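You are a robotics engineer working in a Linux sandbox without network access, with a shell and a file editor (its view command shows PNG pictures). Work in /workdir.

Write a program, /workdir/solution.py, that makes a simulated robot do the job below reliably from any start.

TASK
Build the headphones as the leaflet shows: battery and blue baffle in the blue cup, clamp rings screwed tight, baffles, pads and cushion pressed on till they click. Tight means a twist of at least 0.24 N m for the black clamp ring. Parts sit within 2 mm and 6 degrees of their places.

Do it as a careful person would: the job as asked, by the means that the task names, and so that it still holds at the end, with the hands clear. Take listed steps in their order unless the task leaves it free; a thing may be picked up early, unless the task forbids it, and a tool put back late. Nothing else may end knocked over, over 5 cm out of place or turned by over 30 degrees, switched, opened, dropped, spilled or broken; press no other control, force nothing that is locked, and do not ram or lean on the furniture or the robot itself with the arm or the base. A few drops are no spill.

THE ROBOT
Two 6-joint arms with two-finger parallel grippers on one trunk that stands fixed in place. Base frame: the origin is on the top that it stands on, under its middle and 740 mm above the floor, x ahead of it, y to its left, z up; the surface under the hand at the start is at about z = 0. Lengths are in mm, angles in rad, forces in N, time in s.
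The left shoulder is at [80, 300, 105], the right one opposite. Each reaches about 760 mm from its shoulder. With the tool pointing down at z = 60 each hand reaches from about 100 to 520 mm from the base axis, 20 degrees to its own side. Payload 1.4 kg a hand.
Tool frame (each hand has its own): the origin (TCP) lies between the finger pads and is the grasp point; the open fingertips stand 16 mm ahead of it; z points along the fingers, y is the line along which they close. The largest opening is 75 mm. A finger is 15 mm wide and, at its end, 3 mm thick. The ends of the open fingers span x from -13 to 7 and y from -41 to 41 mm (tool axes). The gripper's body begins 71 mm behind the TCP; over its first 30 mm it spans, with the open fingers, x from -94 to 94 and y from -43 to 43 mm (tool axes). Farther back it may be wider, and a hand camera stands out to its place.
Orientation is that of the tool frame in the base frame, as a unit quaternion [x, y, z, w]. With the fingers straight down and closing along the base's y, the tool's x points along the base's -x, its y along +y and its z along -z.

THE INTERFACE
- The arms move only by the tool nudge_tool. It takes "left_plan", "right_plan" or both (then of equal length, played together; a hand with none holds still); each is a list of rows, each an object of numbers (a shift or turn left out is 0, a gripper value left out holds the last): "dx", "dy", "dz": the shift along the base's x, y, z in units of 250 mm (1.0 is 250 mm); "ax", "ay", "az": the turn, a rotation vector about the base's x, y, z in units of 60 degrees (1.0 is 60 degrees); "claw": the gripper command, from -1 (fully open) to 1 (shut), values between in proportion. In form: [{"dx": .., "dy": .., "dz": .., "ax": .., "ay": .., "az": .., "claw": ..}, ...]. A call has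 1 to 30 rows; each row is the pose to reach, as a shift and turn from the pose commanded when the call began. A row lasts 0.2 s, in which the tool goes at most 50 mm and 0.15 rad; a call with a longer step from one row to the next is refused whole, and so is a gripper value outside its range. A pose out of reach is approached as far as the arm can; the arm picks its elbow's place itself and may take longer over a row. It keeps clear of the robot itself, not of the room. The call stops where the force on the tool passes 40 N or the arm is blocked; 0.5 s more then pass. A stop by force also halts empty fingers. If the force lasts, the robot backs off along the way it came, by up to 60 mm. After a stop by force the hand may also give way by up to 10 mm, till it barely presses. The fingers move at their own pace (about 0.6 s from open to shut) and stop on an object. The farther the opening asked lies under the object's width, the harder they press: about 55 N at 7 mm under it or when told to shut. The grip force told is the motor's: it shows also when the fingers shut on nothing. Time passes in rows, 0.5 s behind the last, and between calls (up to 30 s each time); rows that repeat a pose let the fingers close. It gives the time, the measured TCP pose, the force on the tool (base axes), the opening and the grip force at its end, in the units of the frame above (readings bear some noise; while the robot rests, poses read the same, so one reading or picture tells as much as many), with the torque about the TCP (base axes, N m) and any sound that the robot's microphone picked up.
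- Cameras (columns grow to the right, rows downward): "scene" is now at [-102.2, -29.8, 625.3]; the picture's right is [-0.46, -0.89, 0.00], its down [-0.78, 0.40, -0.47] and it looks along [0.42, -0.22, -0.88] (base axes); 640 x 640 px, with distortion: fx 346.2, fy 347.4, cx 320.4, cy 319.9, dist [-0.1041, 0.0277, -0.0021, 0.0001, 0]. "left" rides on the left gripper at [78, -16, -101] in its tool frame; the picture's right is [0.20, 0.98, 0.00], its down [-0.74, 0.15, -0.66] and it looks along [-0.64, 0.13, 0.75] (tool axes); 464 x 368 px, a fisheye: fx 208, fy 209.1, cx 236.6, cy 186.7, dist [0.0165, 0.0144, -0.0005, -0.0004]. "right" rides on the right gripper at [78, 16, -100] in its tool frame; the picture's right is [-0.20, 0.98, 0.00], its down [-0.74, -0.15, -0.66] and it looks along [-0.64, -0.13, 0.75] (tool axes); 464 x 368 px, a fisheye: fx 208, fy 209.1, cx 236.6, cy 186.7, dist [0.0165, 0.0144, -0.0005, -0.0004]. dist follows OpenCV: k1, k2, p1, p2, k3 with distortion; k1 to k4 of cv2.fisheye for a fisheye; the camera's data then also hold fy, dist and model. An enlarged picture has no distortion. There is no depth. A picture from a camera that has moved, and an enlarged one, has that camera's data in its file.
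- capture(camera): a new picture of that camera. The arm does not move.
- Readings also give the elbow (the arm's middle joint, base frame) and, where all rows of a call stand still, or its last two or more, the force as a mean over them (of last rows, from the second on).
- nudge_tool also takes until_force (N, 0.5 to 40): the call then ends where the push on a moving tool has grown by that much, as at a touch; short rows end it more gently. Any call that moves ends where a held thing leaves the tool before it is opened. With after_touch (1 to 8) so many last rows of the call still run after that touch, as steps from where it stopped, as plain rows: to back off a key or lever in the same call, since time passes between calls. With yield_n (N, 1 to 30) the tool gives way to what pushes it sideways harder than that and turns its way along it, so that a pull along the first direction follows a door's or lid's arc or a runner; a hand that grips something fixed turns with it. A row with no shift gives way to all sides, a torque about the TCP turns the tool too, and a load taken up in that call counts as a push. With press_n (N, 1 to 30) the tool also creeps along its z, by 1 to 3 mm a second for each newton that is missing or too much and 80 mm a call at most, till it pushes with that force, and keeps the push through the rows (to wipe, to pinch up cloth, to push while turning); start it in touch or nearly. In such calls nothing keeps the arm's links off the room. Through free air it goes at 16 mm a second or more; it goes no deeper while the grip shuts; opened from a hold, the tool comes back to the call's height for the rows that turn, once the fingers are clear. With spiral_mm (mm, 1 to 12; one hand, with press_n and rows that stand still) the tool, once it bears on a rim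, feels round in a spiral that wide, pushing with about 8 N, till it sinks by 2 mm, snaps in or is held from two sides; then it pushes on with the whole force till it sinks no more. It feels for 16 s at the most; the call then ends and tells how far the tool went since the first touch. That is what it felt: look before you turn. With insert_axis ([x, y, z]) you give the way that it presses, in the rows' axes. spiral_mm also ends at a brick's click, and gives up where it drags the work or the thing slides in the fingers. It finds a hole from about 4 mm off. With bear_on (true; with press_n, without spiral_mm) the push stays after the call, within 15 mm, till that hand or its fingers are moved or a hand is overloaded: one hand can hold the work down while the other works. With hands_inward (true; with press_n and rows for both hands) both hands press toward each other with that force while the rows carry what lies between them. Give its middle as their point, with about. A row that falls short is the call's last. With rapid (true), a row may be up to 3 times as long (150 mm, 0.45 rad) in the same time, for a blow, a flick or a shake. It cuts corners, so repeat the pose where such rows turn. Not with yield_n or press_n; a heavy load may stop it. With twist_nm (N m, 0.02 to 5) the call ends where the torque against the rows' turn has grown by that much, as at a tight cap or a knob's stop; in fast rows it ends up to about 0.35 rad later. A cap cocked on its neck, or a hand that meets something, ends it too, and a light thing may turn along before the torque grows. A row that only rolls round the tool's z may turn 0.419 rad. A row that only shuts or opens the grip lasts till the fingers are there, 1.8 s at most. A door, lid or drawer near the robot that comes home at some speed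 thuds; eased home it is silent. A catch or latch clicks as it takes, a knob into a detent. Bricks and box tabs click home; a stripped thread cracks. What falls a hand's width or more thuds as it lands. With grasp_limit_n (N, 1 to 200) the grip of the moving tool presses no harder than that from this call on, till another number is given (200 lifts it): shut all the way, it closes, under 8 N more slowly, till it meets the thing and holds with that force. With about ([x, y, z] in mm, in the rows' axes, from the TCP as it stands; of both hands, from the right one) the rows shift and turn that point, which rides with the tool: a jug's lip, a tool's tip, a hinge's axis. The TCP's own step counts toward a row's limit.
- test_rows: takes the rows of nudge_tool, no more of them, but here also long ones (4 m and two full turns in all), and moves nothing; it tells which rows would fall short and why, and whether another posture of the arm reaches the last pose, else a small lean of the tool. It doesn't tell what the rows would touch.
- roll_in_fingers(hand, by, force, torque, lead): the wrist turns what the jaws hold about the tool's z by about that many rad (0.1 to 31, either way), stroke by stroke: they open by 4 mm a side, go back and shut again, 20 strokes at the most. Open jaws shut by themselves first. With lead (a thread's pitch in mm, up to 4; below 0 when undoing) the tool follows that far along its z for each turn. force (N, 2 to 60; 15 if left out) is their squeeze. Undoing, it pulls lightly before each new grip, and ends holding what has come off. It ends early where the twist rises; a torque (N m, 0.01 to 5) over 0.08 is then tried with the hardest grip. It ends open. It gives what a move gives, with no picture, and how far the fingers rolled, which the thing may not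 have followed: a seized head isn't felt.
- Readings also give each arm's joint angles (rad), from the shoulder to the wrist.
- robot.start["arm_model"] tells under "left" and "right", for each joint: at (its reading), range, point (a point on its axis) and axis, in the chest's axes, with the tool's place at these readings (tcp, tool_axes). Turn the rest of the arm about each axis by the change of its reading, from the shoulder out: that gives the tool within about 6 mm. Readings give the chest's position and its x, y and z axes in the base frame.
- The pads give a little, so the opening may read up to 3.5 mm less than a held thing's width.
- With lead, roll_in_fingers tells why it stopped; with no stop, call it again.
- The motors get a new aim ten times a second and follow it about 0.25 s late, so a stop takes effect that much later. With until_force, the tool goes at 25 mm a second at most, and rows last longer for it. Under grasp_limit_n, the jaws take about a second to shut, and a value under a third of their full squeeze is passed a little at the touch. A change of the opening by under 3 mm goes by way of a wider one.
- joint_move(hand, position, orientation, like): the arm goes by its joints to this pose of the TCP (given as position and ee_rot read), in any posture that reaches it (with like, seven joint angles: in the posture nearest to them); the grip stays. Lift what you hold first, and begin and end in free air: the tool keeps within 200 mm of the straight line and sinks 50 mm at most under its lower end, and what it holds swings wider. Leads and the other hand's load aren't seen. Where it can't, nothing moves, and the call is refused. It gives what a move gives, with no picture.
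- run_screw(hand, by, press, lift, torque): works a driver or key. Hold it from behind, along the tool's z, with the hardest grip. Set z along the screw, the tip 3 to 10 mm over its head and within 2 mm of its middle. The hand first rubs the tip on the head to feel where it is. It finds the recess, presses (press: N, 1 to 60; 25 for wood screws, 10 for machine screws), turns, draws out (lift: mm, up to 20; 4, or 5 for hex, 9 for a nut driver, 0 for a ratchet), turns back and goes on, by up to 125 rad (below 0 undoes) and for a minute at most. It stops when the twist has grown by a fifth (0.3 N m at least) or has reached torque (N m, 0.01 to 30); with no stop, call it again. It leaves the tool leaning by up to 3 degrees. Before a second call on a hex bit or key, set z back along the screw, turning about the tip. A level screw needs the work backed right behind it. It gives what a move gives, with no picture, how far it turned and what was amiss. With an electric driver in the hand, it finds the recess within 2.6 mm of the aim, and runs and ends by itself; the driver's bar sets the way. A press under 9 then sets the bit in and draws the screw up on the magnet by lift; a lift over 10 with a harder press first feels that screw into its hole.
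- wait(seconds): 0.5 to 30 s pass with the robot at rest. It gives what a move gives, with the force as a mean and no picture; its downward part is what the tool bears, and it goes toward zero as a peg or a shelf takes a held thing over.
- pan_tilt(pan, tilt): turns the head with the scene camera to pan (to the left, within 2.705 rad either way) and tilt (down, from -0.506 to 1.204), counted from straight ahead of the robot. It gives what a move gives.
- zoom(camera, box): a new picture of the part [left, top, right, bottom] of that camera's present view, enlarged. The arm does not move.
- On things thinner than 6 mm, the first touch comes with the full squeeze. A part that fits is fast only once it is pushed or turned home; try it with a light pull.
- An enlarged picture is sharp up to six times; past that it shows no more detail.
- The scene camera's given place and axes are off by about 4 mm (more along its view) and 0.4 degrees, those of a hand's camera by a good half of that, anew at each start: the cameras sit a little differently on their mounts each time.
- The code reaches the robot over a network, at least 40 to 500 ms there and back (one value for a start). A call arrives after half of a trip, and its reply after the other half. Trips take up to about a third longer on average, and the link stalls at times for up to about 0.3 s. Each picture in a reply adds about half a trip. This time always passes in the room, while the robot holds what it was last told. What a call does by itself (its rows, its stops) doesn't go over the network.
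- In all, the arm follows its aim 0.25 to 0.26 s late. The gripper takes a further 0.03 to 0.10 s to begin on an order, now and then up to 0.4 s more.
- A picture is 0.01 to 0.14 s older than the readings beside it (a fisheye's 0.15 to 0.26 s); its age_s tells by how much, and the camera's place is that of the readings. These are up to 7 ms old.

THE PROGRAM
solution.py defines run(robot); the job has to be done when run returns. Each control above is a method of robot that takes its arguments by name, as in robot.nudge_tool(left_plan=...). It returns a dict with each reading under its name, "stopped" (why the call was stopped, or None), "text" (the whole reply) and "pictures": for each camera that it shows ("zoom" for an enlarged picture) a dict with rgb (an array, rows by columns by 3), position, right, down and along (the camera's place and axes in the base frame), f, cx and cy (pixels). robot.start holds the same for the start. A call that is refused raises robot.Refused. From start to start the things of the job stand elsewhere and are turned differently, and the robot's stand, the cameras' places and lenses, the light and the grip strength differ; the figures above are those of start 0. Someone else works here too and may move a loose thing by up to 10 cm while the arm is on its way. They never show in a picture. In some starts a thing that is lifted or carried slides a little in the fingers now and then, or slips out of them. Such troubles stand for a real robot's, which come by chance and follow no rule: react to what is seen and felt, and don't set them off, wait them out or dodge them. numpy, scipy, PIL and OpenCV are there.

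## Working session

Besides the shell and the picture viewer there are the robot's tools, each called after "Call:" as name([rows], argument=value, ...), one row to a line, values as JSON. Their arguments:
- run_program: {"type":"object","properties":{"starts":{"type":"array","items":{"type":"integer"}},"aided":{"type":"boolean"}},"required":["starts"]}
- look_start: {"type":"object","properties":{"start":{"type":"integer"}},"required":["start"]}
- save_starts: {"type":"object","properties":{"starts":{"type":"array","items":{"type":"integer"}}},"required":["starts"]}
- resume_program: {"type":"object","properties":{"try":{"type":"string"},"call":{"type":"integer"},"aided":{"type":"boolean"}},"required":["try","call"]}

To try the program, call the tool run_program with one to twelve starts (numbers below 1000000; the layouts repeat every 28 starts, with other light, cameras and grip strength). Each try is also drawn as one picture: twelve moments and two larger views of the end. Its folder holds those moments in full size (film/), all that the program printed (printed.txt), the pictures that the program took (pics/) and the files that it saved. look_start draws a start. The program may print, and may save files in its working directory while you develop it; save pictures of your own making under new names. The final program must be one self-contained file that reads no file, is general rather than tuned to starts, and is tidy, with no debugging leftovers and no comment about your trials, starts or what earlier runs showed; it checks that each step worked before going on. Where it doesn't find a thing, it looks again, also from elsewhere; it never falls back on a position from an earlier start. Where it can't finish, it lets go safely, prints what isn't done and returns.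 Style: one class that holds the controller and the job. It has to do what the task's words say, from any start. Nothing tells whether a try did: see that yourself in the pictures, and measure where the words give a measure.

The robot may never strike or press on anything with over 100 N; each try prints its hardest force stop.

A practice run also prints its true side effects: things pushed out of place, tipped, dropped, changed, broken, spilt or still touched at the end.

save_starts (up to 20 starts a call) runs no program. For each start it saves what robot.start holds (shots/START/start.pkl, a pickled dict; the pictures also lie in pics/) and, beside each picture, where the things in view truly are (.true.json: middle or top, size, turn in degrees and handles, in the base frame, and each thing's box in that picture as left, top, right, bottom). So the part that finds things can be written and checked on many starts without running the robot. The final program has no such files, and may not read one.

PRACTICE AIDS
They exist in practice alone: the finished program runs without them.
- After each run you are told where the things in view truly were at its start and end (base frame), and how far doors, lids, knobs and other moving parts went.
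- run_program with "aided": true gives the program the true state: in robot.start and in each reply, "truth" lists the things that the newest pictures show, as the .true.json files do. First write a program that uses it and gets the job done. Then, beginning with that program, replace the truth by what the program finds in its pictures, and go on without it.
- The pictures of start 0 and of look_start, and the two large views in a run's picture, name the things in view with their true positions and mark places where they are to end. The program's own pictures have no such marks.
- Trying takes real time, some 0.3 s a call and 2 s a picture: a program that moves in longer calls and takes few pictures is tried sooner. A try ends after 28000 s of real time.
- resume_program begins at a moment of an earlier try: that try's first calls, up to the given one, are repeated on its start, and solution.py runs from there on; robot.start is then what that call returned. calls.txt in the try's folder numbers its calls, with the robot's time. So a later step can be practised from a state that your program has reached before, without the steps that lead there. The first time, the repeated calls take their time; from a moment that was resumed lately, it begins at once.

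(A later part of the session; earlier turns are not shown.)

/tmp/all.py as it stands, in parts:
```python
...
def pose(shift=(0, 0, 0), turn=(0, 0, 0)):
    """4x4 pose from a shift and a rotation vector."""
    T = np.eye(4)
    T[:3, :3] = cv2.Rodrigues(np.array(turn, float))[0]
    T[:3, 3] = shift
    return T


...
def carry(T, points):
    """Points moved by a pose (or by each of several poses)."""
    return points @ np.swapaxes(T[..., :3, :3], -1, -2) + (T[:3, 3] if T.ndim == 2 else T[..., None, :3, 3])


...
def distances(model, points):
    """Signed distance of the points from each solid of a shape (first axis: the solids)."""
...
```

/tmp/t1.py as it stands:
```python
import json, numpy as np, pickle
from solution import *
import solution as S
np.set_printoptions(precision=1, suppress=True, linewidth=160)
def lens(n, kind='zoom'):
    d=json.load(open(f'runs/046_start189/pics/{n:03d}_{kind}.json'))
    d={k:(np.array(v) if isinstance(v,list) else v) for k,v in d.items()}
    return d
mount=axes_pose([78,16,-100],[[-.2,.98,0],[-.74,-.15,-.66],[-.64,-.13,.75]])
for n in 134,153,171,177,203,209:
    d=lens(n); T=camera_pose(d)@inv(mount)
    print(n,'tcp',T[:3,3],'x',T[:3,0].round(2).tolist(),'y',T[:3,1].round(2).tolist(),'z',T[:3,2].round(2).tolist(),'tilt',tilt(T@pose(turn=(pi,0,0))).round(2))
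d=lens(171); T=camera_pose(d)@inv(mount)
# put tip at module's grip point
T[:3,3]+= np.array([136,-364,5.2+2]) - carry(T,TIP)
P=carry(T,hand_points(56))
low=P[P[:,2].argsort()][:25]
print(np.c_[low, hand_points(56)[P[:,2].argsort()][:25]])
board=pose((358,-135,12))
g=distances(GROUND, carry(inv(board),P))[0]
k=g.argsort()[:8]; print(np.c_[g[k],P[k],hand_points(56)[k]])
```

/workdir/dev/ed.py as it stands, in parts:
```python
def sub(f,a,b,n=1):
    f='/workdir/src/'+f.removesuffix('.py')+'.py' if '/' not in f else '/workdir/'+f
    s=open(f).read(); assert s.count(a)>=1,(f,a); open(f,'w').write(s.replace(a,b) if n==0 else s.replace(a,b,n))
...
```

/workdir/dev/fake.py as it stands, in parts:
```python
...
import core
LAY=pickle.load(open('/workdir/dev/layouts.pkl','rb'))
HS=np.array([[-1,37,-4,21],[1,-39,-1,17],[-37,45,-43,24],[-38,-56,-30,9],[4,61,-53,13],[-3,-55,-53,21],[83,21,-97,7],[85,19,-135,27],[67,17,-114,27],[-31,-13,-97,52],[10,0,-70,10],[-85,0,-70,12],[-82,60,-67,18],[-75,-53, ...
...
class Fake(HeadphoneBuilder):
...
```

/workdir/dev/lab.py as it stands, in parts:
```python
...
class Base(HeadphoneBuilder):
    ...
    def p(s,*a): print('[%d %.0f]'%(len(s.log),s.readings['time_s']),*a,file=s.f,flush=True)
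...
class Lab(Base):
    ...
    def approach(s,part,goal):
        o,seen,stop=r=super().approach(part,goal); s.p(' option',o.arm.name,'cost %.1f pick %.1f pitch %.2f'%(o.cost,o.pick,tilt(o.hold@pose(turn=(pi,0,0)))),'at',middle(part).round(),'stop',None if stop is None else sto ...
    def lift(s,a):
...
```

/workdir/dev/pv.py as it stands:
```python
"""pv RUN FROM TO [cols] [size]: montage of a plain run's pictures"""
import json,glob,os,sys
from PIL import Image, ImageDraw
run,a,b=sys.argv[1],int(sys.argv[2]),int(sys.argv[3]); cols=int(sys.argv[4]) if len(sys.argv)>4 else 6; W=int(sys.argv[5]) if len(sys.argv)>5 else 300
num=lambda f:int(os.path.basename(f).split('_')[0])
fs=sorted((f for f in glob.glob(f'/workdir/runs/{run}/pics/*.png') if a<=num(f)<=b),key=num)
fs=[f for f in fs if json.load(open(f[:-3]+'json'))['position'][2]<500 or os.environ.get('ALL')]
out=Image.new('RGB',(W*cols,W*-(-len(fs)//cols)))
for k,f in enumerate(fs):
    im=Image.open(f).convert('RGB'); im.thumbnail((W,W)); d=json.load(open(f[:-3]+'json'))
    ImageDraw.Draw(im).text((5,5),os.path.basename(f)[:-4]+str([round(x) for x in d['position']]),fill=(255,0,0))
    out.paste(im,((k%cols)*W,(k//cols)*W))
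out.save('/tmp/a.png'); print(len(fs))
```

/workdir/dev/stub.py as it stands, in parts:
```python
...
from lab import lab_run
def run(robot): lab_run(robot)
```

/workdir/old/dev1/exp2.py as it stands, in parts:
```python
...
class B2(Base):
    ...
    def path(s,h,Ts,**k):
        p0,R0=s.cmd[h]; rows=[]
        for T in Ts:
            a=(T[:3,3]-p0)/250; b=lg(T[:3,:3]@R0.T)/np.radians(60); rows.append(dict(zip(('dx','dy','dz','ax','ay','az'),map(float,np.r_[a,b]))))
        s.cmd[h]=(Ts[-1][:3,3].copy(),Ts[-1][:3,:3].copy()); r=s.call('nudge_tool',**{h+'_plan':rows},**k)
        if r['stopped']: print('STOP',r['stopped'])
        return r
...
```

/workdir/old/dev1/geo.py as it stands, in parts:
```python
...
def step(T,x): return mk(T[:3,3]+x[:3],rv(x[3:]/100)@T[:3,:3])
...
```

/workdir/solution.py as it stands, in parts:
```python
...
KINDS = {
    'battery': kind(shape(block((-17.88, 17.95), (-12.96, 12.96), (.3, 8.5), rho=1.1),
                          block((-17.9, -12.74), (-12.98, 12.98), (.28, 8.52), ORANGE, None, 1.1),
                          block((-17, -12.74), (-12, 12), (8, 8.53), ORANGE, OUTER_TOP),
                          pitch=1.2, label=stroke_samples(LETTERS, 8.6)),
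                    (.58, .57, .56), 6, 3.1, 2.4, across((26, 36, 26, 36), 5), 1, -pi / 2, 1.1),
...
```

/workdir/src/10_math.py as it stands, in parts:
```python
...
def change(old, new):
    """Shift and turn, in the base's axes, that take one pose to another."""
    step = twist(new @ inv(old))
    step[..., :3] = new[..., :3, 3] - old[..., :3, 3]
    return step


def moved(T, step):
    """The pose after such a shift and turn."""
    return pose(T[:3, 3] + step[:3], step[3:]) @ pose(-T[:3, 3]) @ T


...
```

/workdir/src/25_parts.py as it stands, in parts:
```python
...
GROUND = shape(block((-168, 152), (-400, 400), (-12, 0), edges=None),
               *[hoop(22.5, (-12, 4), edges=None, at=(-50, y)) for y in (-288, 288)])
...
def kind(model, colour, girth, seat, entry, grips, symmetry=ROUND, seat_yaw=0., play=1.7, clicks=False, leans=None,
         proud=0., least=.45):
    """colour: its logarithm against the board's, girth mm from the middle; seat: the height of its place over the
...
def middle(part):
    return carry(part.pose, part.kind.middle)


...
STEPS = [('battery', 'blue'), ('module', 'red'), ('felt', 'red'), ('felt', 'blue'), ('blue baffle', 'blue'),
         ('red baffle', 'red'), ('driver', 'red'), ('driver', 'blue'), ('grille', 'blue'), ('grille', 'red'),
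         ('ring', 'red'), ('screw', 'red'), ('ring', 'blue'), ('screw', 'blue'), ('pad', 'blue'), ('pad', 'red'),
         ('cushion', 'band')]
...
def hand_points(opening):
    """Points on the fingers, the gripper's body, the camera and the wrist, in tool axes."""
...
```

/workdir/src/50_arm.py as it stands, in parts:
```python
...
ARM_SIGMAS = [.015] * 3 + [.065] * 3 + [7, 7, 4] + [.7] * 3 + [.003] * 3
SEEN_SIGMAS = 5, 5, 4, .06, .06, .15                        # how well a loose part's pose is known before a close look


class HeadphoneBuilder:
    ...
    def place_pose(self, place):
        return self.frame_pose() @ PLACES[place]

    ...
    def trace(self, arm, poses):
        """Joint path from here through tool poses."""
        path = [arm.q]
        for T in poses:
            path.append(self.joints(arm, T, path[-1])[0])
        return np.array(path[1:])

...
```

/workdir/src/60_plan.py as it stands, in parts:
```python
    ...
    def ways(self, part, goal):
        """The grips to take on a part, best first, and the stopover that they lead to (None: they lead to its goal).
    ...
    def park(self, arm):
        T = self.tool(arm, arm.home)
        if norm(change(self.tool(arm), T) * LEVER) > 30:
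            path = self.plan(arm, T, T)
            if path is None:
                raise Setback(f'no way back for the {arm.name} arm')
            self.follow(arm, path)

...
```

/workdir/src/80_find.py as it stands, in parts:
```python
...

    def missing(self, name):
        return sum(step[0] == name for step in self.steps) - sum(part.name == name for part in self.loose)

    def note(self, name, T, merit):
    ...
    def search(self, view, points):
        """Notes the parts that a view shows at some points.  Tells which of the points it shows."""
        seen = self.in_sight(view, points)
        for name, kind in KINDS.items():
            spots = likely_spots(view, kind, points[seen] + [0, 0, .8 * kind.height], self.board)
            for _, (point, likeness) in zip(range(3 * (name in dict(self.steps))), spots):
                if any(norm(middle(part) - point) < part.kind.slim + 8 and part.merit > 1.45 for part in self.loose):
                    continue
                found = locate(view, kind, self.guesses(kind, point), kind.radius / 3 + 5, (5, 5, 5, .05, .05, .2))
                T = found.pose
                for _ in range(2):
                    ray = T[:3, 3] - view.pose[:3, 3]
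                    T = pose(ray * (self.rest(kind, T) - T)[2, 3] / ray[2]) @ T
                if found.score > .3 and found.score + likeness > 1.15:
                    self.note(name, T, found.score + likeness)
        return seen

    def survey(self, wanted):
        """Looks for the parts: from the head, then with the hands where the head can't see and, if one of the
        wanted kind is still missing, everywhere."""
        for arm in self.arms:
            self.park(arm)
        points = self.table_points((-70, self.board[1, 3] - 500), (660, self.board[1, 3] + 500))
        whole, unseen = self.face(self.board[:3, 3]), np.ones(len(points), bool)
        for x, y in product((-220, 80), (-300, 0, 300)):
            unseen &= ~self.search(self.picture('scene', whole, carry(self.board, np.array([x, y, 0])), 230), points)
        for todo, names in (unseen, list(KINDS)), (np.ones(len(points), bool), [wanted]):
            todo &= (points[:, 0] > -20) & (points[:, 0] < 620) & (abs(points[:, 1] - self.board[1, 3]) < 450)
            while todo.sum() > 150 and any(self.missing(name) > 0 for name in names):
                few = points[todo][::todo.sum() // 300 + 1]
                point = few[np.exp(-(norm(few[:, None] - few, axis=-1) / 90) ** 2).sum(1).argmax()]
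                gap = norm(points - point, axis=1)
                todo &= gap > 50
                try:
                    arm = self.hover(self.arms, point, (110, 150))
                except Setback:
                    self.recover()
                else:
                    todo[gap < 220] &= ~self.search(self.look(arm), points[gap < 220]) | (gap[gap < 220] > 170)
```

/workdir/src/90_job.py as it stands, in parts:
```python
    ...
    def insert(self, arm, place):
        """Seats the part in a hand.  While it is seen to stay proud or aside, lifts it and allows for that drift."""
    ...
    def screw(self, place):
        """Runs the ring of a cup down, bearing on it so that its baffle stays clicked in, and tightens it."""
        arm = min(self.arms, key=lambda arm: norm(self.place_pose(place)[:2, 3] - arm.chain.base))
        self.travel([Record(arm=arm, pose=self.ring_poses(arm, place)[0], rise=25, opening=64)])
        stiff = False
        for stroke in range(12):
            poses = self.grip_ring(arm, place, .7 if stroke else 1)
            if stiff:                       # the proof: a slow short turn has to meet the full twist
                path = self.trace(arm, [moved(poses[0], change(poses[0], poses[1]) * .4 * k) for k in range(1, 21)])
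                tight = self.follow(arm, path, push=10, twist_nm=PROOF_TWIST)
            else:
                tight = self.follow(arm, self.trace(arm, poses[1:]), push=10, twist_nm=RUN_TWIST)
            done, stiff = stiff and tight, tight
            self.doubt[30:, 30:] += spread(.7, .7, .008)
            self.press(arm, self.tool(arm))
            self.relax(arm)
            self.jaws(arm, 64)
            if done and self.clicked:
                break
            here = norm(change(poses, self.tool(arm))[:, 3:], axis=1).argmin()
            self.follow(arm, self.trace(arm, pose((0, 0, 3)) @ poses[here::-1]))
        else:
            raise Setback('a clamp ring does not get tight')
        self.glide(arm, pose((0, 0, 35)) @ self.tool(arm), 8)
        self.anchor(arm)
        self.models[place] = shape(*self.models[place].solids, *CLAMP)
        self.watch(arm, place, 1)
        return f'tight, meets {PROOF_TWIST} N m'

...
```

View /tmp/b.png

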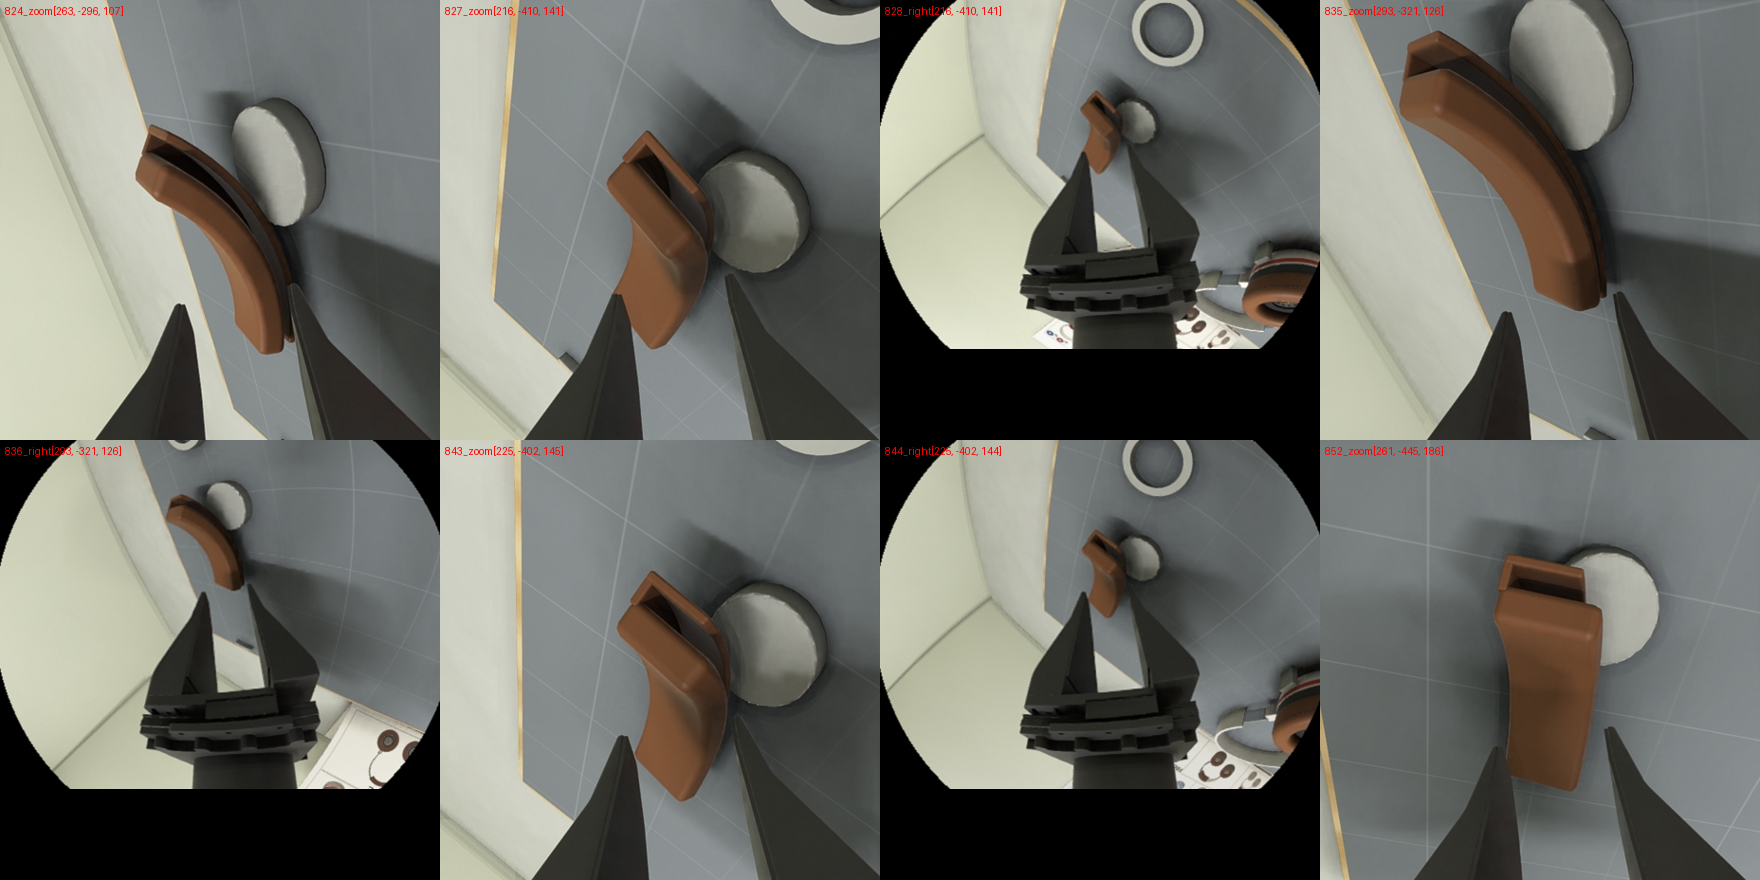

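View /tmp/a.png

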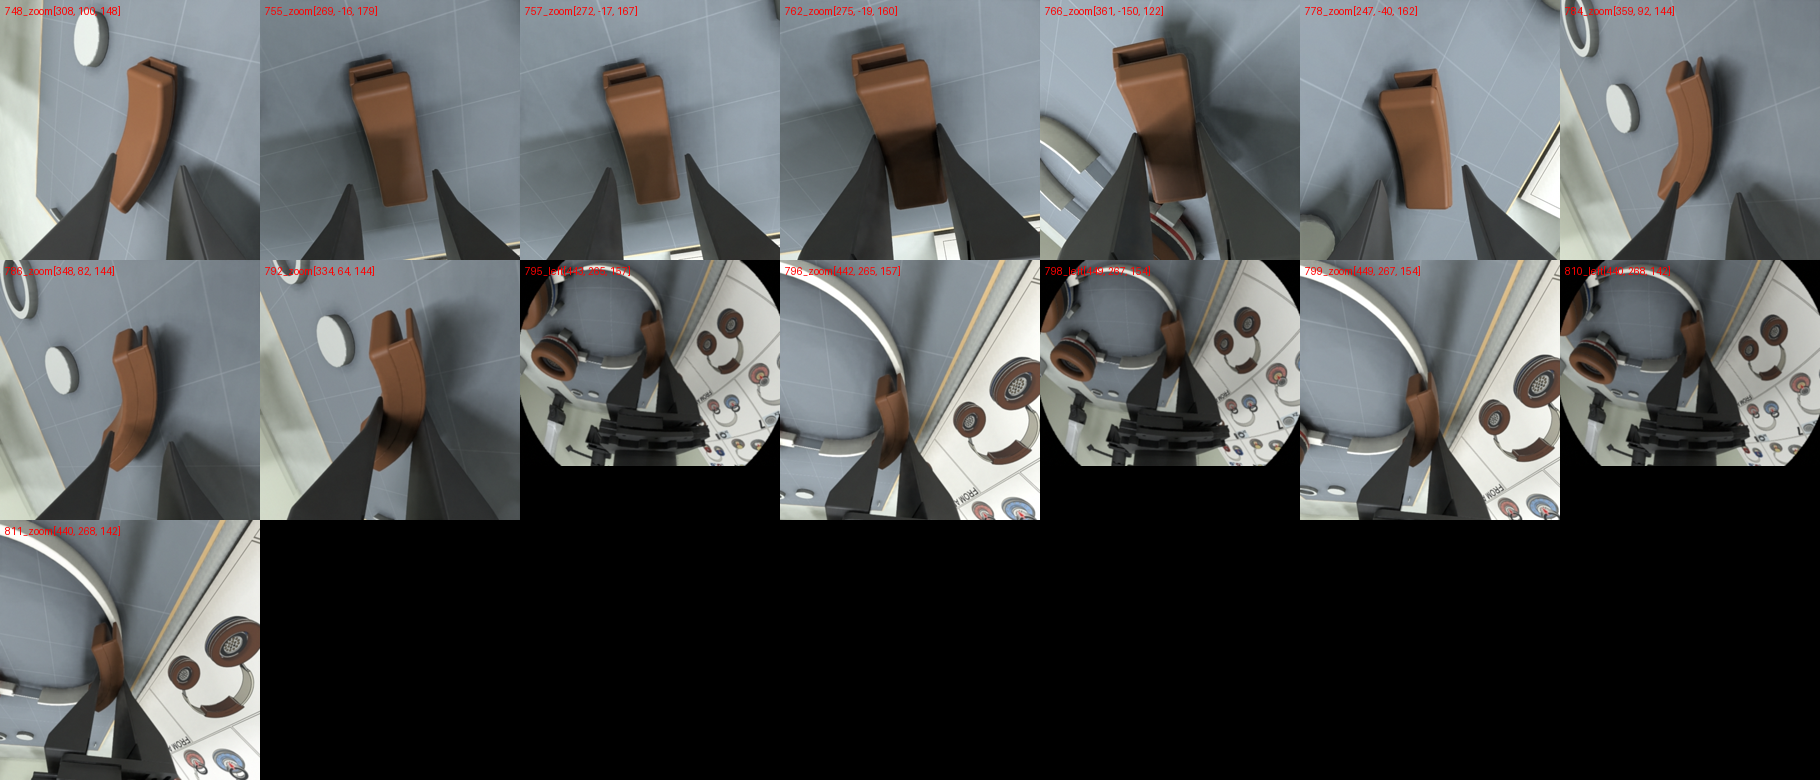

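```bash
cd /workdir; cat >> /tmp/t1.py <<'E'
print()
for op in 56,45,34,24:
    H=hand_points(op); P=carry(T,H)
    g=distances(GROUND, carry(inv(board),P))[0]
    k=g.argsort()[:3]; print(op); print(np.c_[g[k],P[k],H[k]])
E
PYTHONPATH=$PYTHONPATH:dev:. python3 /tmp/t1.py | tail -17
cat > /tmp/t3.py <<'E'
import sys; sys.path.insert(0,'/workdir/dev')
from fake import *
n=int(sys.argv[1]); name=sys.argv[2]
b=Fake(n,0)
for a in b.arms: b.park(a)
part=[p for p in b.loose if p.name==name][0]
place=dict((a,c) for a,c in STEPS[::-1])[name]
goal=b.place_pose(place)@part.kind.seat
opts,stop=b.ways(part,goal)
print(middle(part),None if stop is None else stop[:3,3])
def rep(o):
    out=[]
    for op in o.opening,o.width:
        H=hand_points(op); up=H[:,2]<5
        P=carry(o.pose,H[up]); out.append(min(P[:,2].min(),distances(GROUND,carry(inv(b.board),P))[0].min()))
    print(o.arm.name,'cost %.1f pick %.1f'%(o.cost,o.pick),'z',o.pose[:3,2].round(2),'y',o.pose[:3,1].round(2),o.opening,np.round(out,1))
for o in opts[:14]: rep(o)
E
PYTHONPATH=$PYTHONPATH:dev:. python3 /tmp/t3.py 21 module
```

```text
56
[[   0.7  190.  -359.6   12.7  -27.9   38.5  -10. ]
 [   3.7  193.  -376.1   15.7  -36.7   28.   -20. ]
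 [   3.9  203.  -364.3   15.9  -36.7   43.5  -20. ]]
45
[[   3.7  186.4 -363.8   12.6  -27.9   33.   -10. ]
 [   3.7  189.4 -380.2   15.7  -36.7   22.5  -20. ]
 [   3.9  199.5 -368.5   15.9  -36.7   38.   -20. ]]
34
[[   3.8  195.9 -372.7   15.8  -36.7   32.5  -20. ]
 [   5.   198.  -472.6   17.   -90.   -42.   -60. ]
 [   5.5  185.8 -384.4   15.6  -36.7   17.   -20. ]]
24
[[   3.7  192.6 -376.4   15.7  -36.7   27.5  -20. ]
 [   5.1  201.2 -468.8   17.1  -90.   -37.   -60. ]
 [   6.   249.4 -412.6   18.   -90.    37.   -60. ]]
[ 136.  -364.     4.6] [ 238. -335.   12.]
right cost 11.8 pick 9.5 z [-0.44  0.36 -0.83] y [0.63 0.78 0.  ] 34 [5. 5.]
```

```bash
cd /workdir; cat dev/mk; dev/mk; tail -5 solution.py; sed -i 's/^def run(robot): lab_run(robot)$/def run(robot): lab_run(robot,2)/' solution.py; tail -3 solution.py
```

```text
#!/usr/bin/env python3
"""solution.py = src + lab logging in one file"""
import glob,re
src=''.join(open(f).read() for f in sorted(glob.glob('/workdir/src/*.py')))
core=open('/workdir/dev/core.py').read(); lab=open('/workdir/dev/lab.py').read()
draw=core[core.index('def drawv'):core.index('def loadv')]
lab=lab.replace('from core import *\n','').replace('import core\n','').replace('core.fit','fit').replace('patience=5','patience=7')
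open('/workdir/solution.py','w').write("import os,sys,glob,pickle; os.environ['OMP_NUM_THREADS']=os.environ['OPENBLAS_NUM_THREADS']='1'\n"+src+'\nnp.set_printoptions(precision=2,suppress=True,linewidth=220)\n'+draw+lab+'def run(robot): lab_run(robot)\n')
    try: b.build()
    except Exception: b.p(traceback.format_exc()[-1200:])
    finally:
        b.p('END cpu %.0f'%time.process_time(),b.steps[:1]); b.save(); robot.pan_tilt(pan=2.5,tilt=-.5)
def run(robot): lab_run(robot)
    finally:
        b.p('END cpu %.0f'%time.process_time(),b.steps[:1]); b.save(); robot.pan_tilt(pan=2.5,tilt=-.5)
def run(robot): lab_run(robot,2)
```

```bash
cd /workdir; PYTHONPATH=$PYTHONPATH:dev python3 - <<'E'
from ed import sub
sub('src/80_find.py','''    def missing(self, name):
        return sum(step[0] == name for step in self.steps) - sum(part.name == name for part in self.loose)
''','''    def missing(self, name, merit=0):
        found = sum(part.name == name and part.merit >= merit for part in self.loose)
        return sum(step[0] == name for step in self.steps) - found
''')
sub('src/80_find.py','''part.kind.slim + 8 and part.merit > 1.45 for part in self.loose):''','''part.kind.slim + 8 and part.merit > PLAIN for part in self.loose):''')
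sub('src/80_find.py','''        """Looks for the parts: from the head, then with the hands where the head can't see and, if one of the
        wanted kind is still missing, everywhere."""''','''        """Looks for the parts: from the head, then with the hands where the head can't see and, till those of the
        wanted kind are plainly seen, everywhere."""''')
sub('src/80_find.py','''        for todo, names in (unseen, list(KINDS)), (np.ones(len(points), bool), [wanted]):''','''        for todo, names, merit in (unseen, list(KINDS), 0), (np.ones(len(points), bool), [wanted], PLAIN):''')
sub('src/80_find.py','''any(self.missing(name) > 0 for name in names):''','''any(self.missing(name, merit) > 0 for name in names):''')
sub('src/50_arm.py','''SEEN_SIGMAS = 5, 5, 4, .06, .06, .15                        # how well a loose part's pose is known before a close look
''','''SEEN_SIGMAS = 5, 5, 4, .06, .06, .15                        # how well a loose part's pose is known before a close look
PLAIN = 1.45                                                # the merit (of outline and colour) of a part plainly seen
''')
sub('src/90_job.py','''                path = self.trace(arm, [moved(poses[0], change(poses[0], poses[1]) * .4 * k) for k in range(1, 21)])
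''','''                turns = np.outer(np.linspace(.35, .65, 20).cumsum(), change(poses[0], poses[1]))
                path = self.trace(arm, [moved(poses[0], turn) for turn in turns])
''')
E
cat dev/ed.py; sed -n '/def moved/,/^$/p' src/10_math.py; dev/mk; sed -i 's/^def run(robot): lab_run(robot)$/def run(robot): lab_run(robot,2)/' solution.py; python3 -c "import solution"
```

```text
def sub(f,a,b,n=1):
    f='/workdir/src/'+f.removesuffix('.py')+'.py' if '/' not in f else '/workdir/'+f
    s=open(f).read(); assert s.count(a)>=1,(f,a); open(f,'w').write(s.replace(a,b) if n==0 else s.replace(a,b,n))
def between(f,a,b,new):
    f='/workdir/src/'+f.removesuffix('.py')+'.py' if '/' not in f else '/workdir/'+f
    s=open(f).read(); i=s.index(a); j=s.index(b,i+1) if b else len(s); open(f,'w').write(s[:i]+new+s[j:])
def moved(T, step):
    """The pose after such a shift and turn."""
    return pose(T[:3, 3] + step[:3], step[3:]) @ pose(-T[:3, 3]) @ T
```

Call:
run_program(starts=[189,186,217,214,200,209,245], aided=true)

```text
start 189: the program ran to its end; ended at 347 s after 184 calls; force stops 0; side effects: none; picture: runs/047_start189/film.png
truly, at the start (base frame, mm): pouch battery middle [228.0, 15.0, 17.0], turned -86.0 degrees; radio module middle [136.0, -364.0, 5.0], turned -129.0 degrees; felt disc middle [200.0, -49.0, 16.0], turned -65.0 degrees; gold driver middle [174.0, 66.0, 10.0], turned 75.0 degrees; steel grille middle [308.0, 153.0, 19.0], turned -90.0 degrees; felt disc middle [243.0, -485.0, 16.0], turned 119.0 degrees; gold driver middle [173.0, -518.0, 10.0], turned -67.0 degrees; steel grille middle [308.0, -423.0, 19.0], turned -90.0 degrees; blue baffle middle [90.0, -165.0, 6.0], turned 91.0 degrees; black clamp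 ring middle [199.0, 240.0, 20.0], turned -78.0 degrees; brown ear pad middle [408.0, 210.0, 27.0], turned 157.0 degrees; red baffle middle [318.0, -323.0, 18.0], turned -90.0 degrees; black clamp ring middle [560.0, -454.0, 8.0], turned -169.0 degrees; brown ear pad middle [438.0, -385.0, 27.0], turned 145.0 degrees; headband cushion middle [329.0, -554.0, 20.0], turned 96.0 degrees; headphone frame middle [358.0, -135.0, 28.0], turned -90.0 degrees
truly, at the end (base frame, mm): radio module middle [294.0, -204.0, 20.0], turned -90.0 degrees; felt disc middle [253.0, -489.0, 16.0], turned 120.0 degrees; gold driver middle [173.0, -518.0, 8.0], turned -67.0 degrees; steel grille middle [318.0, -426.0, 19.0], turned -89.0 degrees; blue baffle middle [90.0, -165.0, 6.0], turned 91.0 degrees; red baffle middle [326.0, -326.0, 18.0], turned -89.0 degrees; black clamp ring middle [560.0, -454.0, 8.0], turned -169.0 degrees; brown ear pad middle [447.0, -386.0, 27.0], turned 145.0 degrees; headband cushion middle [336.0, -558.0, 20.0], turned 89.0 degrees
battery (blue): seated within 0.7 mm and 0 degrees
Trying anew, as the right arm stopped short: stopped in row 7 (right hand): the held thing left the tool; the commanded pose is now the measured one.
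Trying anew, as no way for the arm to get there.
module (red): seated within 0.3 mm and 0 degrees
Gave up, as stop_at.  Not done: felt (red), felt (blue), blue baffle (blue), red baffle (red), driver (red), driver (blue), grille (blue), grille (red), ring (red), screw (red), ring (blue), screw (blue), pad (blue), pad (red), cushion (band)

start 186: the program ran to its end; ended at 699 s after 256 calls; force stops 0; side effects: none; picture: runs/047_start186/film.png
truly, at the start (base frame, mm): pouch battery middle [228.0, -85.0, 17.0], turned -86.0 degrees; radio module middle [116.0, -111.0, 5.0], turned 56.0 degrees; felt disc middle [178.0, -229.0, 12.0], turned -105.0 degrees; gold driver middle [276.0, 149.0, 20.0], turned 146.0 degrees; steel grille middle [308.0, 53.0, 19.0], turned -90.0 degrees; felt disc middle [436.0, -515.0, 16.0], turned 24.0 degrees; gold driver middle [134.0, -491.0, 8.0], turned 161.0 degrees; steel grille middle [308.0, -523.0, 19.0], turned -90.0 degrees; blue baffle middle [138.0, -9.0, 6.0], turned 54.0 degrees; black clamp ring middle [360.0, 147.0, 20.0], turned 139.0 degrees; brown ear pad middle [434.0, -45.0, 27.0], turned -90.0 degrees; red baffle middle [238.0, -634.0, 18.0], turned 163.0 degrees; black clamp ring middle [437.0, -607.0, 20.0], turned 82.0 degrees; brown ear pad middle [427.0, -412.0, 27.0], turned -1.0 degrees; headband cushion middle [499.0, -598.0, 28.0], turned 94.0 degrees; headphone frame middle [358.0, -235.0, 28.0], turned -90.0 degrees
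truly, at the end (base frame, mm): radio module middle [288.0, -301.0, 20.0], turned -90.0 degrees; felt disc middle [436.0, -515.0, 16.0], turned 24.0 degrees; gold driver middle [134.0, -491.0, 8.0], turned 161.0 degrees; steel grille middle [308.0, -523.0, 19.0], turned -90.0 degrees; brown ear pad middle [434.0, -45.0, 27.0], turned -90.0 degrees; red baffle middle [238.0, -634.0, 18.0], turned 163.0 degrees; black clamp ring middle [437.0, -607.0, 20.0], turned 82.0 degrees; brown ear pad middle [427.0, -412.0, 27.0], turned -1.0 degrees; headband cushion middle [499.0, -598.0, 28.0], turned 94.0 degrees; headphone frame middle [358.0, -235.0, 28.0], turned -90.0 degrees; grey work board middle [350.0, -235.0, 16.0], turned -90.0 degrees
battery (blue): seated within 0.3 mm and 1 degrees
module (red): seated within 1.3 mm and 1 degrees
Gave up, as stop_at.  Not done: felt (red), felt (blue), blue baffle (blue), red baffle (red), driver (red), driver (blue), grille (blue), grille (red), ring (red), screw (red), ring (blue), screw (blue), pad (blue), pad (red), cushion (band)

start 217: the program ran to its end; ended at 404 s after 194 calls; force stops 0; side effects: none; picture: runs/047_start217/film.png
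truly, at the start (base frame, mm): pouch battery middle [228.0, 15.0, 17.0], turned -86.0 degrees; radio module middle [136.0, -364.0, 5.0], turned -129.0 degrees; felt disc middle [200.0, -49.0, 16.0], turned -65.0 degrees; gold driver middle [174.0, 66.0, 10.0], turned 75.0 degrees; steel grille middle [308.0, 153.0, 19.0], turned -90.0 degrees; felt disc middle [243.0, -485.0, 16.0], turned 119.0 degrees; gold driver middle [173.0, -518.0, 10.0], turned -67.0 degrees; steel grille middle [308.0, -423.0, 19.0], turned -90.0 degrees; blue baffle middle [90.0, -165.0, 6.0], turned 91.0 degrees; black clamp ring middle [199.0, 240.0, 20.0], turned -78.0 degrees; brown ear pad middle [408.0, 210.0, 27.0], turned 157.0 degrees; red baffle middle [318.0, -323.0, 18.0], turned -90.0 degrees; black clamp ring middle [560.0, -454.0, 8.0], turned -169.0 degrees; brown ear pad middle [438.0, -385.0, 27.0], turned 145.0 degrees; headband cushion middle [329.0, -554.0, 20.0], turned 96.0 degrees; headphone frame middle [358.0, -135.0, 28.0], turned -90.0 degrees
truly, at the end (base frame, mm): radio module middle [294.0, -204.0, 20.0], turned -90.0 degrees; felt disc middle [251.0, -489.0, 16.0], turned 120.0 degrees; gold driver middle [175.0, -518.0, 8.0], turned -66.0 degrees; steel grille middle [316.0, -425.0, 19.0], turned -89.0 degrees; blue baffle middle [90.0, -165.0, 6.0], turned 91.0 degrees; red baffle middle [325.0, -326.0, 18.0], turned -89.0 degrees; black clamp ring middle [560.0, -454.0, 8.0], turned -169.0 degrees; brown ear pad middle [446.0, -386.0, 27.0], turned 145.0 degrees; headband cushion middle [337.0, -559.0, 19.0], turned 86.0 degrees; headphone frame middle [363.0, -137.0, 28.0], turned -89.0 degrees; grey work board middle [355.0, -137.0, 16.0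], turned -89.0 degrees
battery (blue): seated within 0.7 mm and 1 degrees
Trying anew, as the module is not in the fingers.
Trying anew, as the right arm stopped short: stopped in row 7 (right hand): the held thing left the tool; the commanded pose is now the measured one.
module (red): seated within 0.4 mm and 0 degrees
Gave up, as stop_at.  Not done: felt (red), felt (blue), blue baffle (blue), red baffle (red), driver (red), driver (blue), grille (blue), grille (red), ring (red), screw (red), ring (blue), screw (blue), pad (blue), pad (red), cushion (band)

start 214: the program ran to its end; ended at 436 s after 201 calls; force stops 0; side effects: none; picture: runs/047_start214/film.png
truly, at the start (base frame, mm): pouch battery middle [228.0, -85.0, 17.0], turned -86.0 degrees; radio module middle [116.0, -111.0, 5.0], turned 56.0 degrees; felt disc middle [178.0, -229.0, 12.0], turned -105.0 degrees; gold driver middle [276.0, 149.0, 20.0], turned 146.0 degrees; steel grille middle [308.0, 53.0, 19.0], turned -90.0 degrees; felt disc middle [436.0, -515.0, 16.0], turned 24.0 degrees; gold driver middle [134.0, -491.0, 8.0], turned 161.0 degrees; steel grille middle [308.0, -523.0, 19.0], turned -90.0 degrees; blue baffle middle [138.0, -9.0, 6.0], turned 54.0 degrees; black clamp ring middle [360.0, 147.0, 20.0], turned 139.0 degrees; brown ear pad middle [434.0, -45.0, 27.0], turned -90.0 degrees; red baffle middle [238.0, -634.0, 18.0], turned 163.0 degrees; black clamp ring middle [437.0, -607.0, 20.0], turned 82.0 degrees; brown ear pad middle [427.0, -412.0, 27.0], turned -1.0 degrees; headband cushion middle [499.0, -598.0, 28.0], turned 94.0 degrees; headphone frame middle [358.0, -235.0, 28.0], turned -90.0 degrees
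truly, at the end (base frame, mm): radio module middle [288.0, -300.0, 20.0], turned -90.0 degrees; felt disc middle [436.0, -515.0, 16.0], turned 24.0 degrees; gold driver middle [134.0, -491.0, 8.0], turned 161.0 degrees; steel grille middle [308.0, -523.0, 19.0], turned -90.0 degrees; black clamp ring middle [360.0, 147.0, 20.0], turned 139.0 degrees; brown ear pad middle [434.0, -45.0, 27.0], turned -90.0 degrees; red baffle middle [238.0, -634.0, 18.0], turned 163.0 degrees; black clamp ring middle [437.0, -607.0, 20.0], turned 82.0 degrees; brown ear pad middle [427.0, -412.0, 27.0], turned -1.0 degrees; headband cushion middle [499.0, -598.0, 28.0], turned 94.0 degrees; headphone frame middle [358.0, -235.0, 28.0], turned -90.0 degrees; grey work board middle [350.0, -235.0, 16.0], turned -90.0 degrees
battery (blue): seated within 0.4 mm and 0 degrees
module (red): seated within 1.0 mm and 1 degrees
Gave up, as stop_at.  Not done: felt (red), felt (blue), blue baffle (blue), red baffle (red), driver (red), driver (blue), grille (blue), grille (red), ring (red), screw (red), ring (blue), screw (blue), pad (blue), pad (red), cushion (band)

start 200: the program ran to its end; ended at 542 s after 248 calls; force stops 0; side effects: none; picture: runs/047_start200/film.png
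truly, at the start (base frame, mm): pouch battery middle [228.0, 215.0, 17.0], turned -86.0 degrees; radio module middle [140.0, -44.0, 5.0], turned -41.0 degrees; felt disc middle [215.0, 294.0, 16.0], turned 149.0 degrees; gold driver middle [361.0, 441.0, 20.0], turned -140.0 degrees; steel grille middle [308.0, 353.0, 19.0], turned -90.0 degrees; felt disc middle [127.0, -162.0, 4.0], turned 55.0 degrees; gold driver middle [422.0, -326.0, 20.0], turned 92.0 degrees; steel grille middle [308.0, -223.0, 19.0], turned -90.0 degrees; blue baffle middle [169.0, 112.0, 13.0], turned 61.0 degrees; black clamp ring middle [297.0, 280.0, 20.0], turned -76.0 degrees; brown ear pad middle [487.0, 382.0, 27.0], turned 172.0 degrees; red baffle middle [318.0, -123.0, 18.0], turned -90.0 degrees; black clamp ring middle [265.0, -320.0, 20.0], turned 73.0 degrees; brown ear pad middle [434.0, -125.0, 27.0], turned -90.0 degrees; headband cushion middle [495.0, -256.0, 28.0], turned -92.0 degrees; headphone frame middle [358.0, 65.0, 28.0], turned -90.0 degrees
truly, at the end (base frame, mm): pouch battery middle [288.0, 131.0, 20.0], turned -90.0 degrees; radio module middle [288.0, -1.0, 20.0], turned -90.0 degrees; felt disc middle [215.0, 294.0, 16.0], turned 149.0 degrees; gold driver middle [361.0, 441.0, 20.0], turned -140.0 degrees; steel grille middle [308.0, 353.0, 19.0], turned -90.0 degrees; felt disc middle [127.0, -162.0, 4.0], turned 55.0 degrees; gold driver middle [422.0, -326.0, 20.0], turned 92.0 degrees; steel grille middle [308.0, -223.0, 19.0], turned -90.0 degrees; blue baffle middle [169.0, 112.0, 13.0], turned 61.0 degrees; black clamp ring middle [297.0, 280.0, 20.0], turned -76.0 degrees; brown ear pad middle [487.0, 382.0, 27.0], turned 172.0 degrees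; red baffle middle [318.0, -123.0, 18.0], turned -90.0 degrees; black clamp ring middle [265.0, -320.0, 20.0], turned 73.0 degrees; brown ear pad middle [434.0, -125.0, 27.0], turned -90.0 degrees; headband cushion middle [495.0, -256.0, 28.0], turned -92.0 degrees; headphone frame middle [358.0, 65.0, 28.0], turned -90.0 degrees
battery (blue): seated within 1.1 mm and 0 degrees
Trying anew, as the module is not where it was.
module (red): seated within 0.6 mm and 0 degrees
Gave up, as stop_at.  Not done: felt (red), felt (blue), blue baffle (blue), red baffle (red), driver (red), driver (blue), grille (blue), grille (red), ring (red), screw (red), ring (blue), screw (blue), pad (blue), pad (red), cushion (band)

start 209: the program ran to its end; ended at 393 s after 198 calls; force stops 0; side effects: none; picture: runs/047_start209/film.png
truly, at the start (base frame, mm): pouch battery middle [228.0, 215.0, 17.0], turned -86.0 degrees; radio module middle [140.0, 129.0, 5.0], turned -147.0 degrees; felt disc middle [419.0, 453.0, 16.0], turned 153.0 degrees; steel grille middle [308.0, 353.0, 19.0], turned -90.0 degrees; felt disc middle [276.0, -128.0, 16.0], turned 148.0 degrees; gold driver middle [168.0, 32.0, 8.0], turned -15.0 degrees; steel grille middle [308.0, -223.0, 19.0], turned -90.0 degrees; blue baffle middle [318.0, 253.0, 18.0], turned -90.0 degrees; black clamp ring middle [158.0, 208.0, 8.0], turned 53.0 degrees; brown ear pad middle [434.0, 255.0, 27.0], turned -90.0 degrees; red baffle middle [596.0, -258.0, 6.0], turned -63.0 degrees; black clamp ring middle [174.0, -131.0, 15.0], turned 45.0 degrees; brown ear pad middle [434.0, -125.0, 27.0], turned -90.0 degrees; headband cushion middle [441.0, -294.0, 28.0], turned -100.0 degrees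; headphone frame middle [358.0, 65.0, 28.0], turned -90.0 degrees; grey work board middle [350.0, 65.0, 16.0], turned -90.0 degrees
truly, at the end (base frame, mm): pouch battery middle [288.0, 131.0, 20.0], turned -90.0 degrees; radio module middle [288.0, -1.0, 20.0], turned -90.0 degrees; felt disc middle [419.0, 453.0, 16.0], turned 153.0 degrees; steel grille middle [308.0, 353.0, 19.0], turned -90.0 degrees; felt disc middle [276.0, -128.0, 16.0], turned 148.0 degrees; gold driver middle [168.0, 32.0, 8.0], turned -15.0 degrees; steel grille middle [308.0, -223.0, 19.0], turned -90.0 degrees; blue baffle middle [318.0, 253.0, 18.0], turned -90.0 degrees; black clamp ring middle [158.0, 208.0, 8.0], turned 53.0 degrees; brown ear pad middle [434.0, 255.0, 27.0], turned -90.0 degrees; red baffle middle [596.0, -258.0, 6.0], turned -63.0 degrees; black clamp ring middle [174.0, -131.0, 15.0], turned 45.0 degrees; brown ear pad middle [434.0, -125.0, 27.0], turned -90.0 degrees; headband cushion middle [441.0, -294.0, 28.0], turned -100.0 degrees; headphone frame middle [358.0, 65.0, 28.0], turned -90.0 degrees
battery (blue): seated within 0.1 mm and 0 degrees
module (red): seated within 0.4 mm and 0 degrees
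Gave up, as stop_at.  Not done: felt (red), felt (blue), blue baffle (blue), red baffle (red), driver (red), driver (blue), grille (blue), grille (red), ring (red), screw (red), ring (blue), screw (blue), pad (blue), pad (red), cushion (band)

start 245: the program ran to its end; ended at 424 s after 212 calls; force stops 0; side effects: none; picture: runs/047_start245/film.png
truly, at the start (base frame, mm): pouch battery middle [228.0, 15.0, 17.0], turned -86.0 degrees; radio module middle [136.0, -364.0, 5.0], turned -129.0 degrees; felt disc middle [200.0, -49.0, 16.0], turned -65.0 degrees; gold driver middle [174.0, 66.0, 10.0], turned 75.0 degrees; steel grille middle [308.0, 153.0, 19.0], turned -90.0 degrees; felt disc middle [243.0, -485.0, 16.0], turned 119.0 degrees; gold driver middle [173.0, -518.0, 10.0], turned -67.0 degrees; steel grille middle [308.0, -423.0, 19.0], turned -90.0 degrees; blue baffle middle [90.0, -165.0, 6.0], turned 91.0 degrees; black clamp ring middle [199.0, 240.0, 20.0], turned -78.0 degrees; brown ear pad middle [408.0, 210.0, 27.0], turned 157.0 degrees; red baffle middle [318.0, -323.0, 18.0], turned -90.0 degrees; black clamp ring middle [560.0, -454.0, 8.0], turned -169.0 degrees; brown ear pad middle [438.0, -385.0, 27.0], turned 145.0 degrees; headband cushion middle [329.0, -554.0, 20.0], turned 96.0 degrees; headphone frame middle [358.0, -135.0, 28.0], turned -90.0 degrees
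truly, at the end (base frame, mm): radio module middle [298.0, -203.0, 20.0], turned -89.0 degrees; felt disc middle [256.0, -489.0, 16.0], turned 114.0 degrees; gold driver middle [173.0, -518.0, 8.0], turned -66.0 degrees; steel grille middle [325.0, -423.0, 19.0], turned -88.0 degrees; blue baffle middle [90.0, -165.0, 6.0], turned 91.0 degrees; red baffle middle [327.0, -324.0, 18.0], turned -89.0 degrees; brown ear pad middle [449.0, -384.0, 27.0], turned 145.0 degrees; headband cushion middle [339.0, -556.0, 19.0], turned 87.0 degrees; headphone frame middle [367.0, -136.0, 28.0], turned -89.0 degrees; grey work board middle [360.0, -135.0, 16.0], turned -89.0 degrees
battery (blue): seated within 0.5 mm and 1 degrees
Trying anew, as the module is not in the fingers.
Trying anew, as the right arm stopped short: stopped in row 7 (right hand): the held thing left the tool; the commanded pose is now the measured one.
module (red): seated within 0.0 mm and 1 degrees
Gave up, as stop_at.  Not done: felt (red), felt (blue), blue baffle (blue), red baffle (red), driver (red), driver (blue), grille (blue), grille (red), ring (red), screw (red), ring (blue), screw (blue), pad (blue), pad (red), cushion (band)
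```

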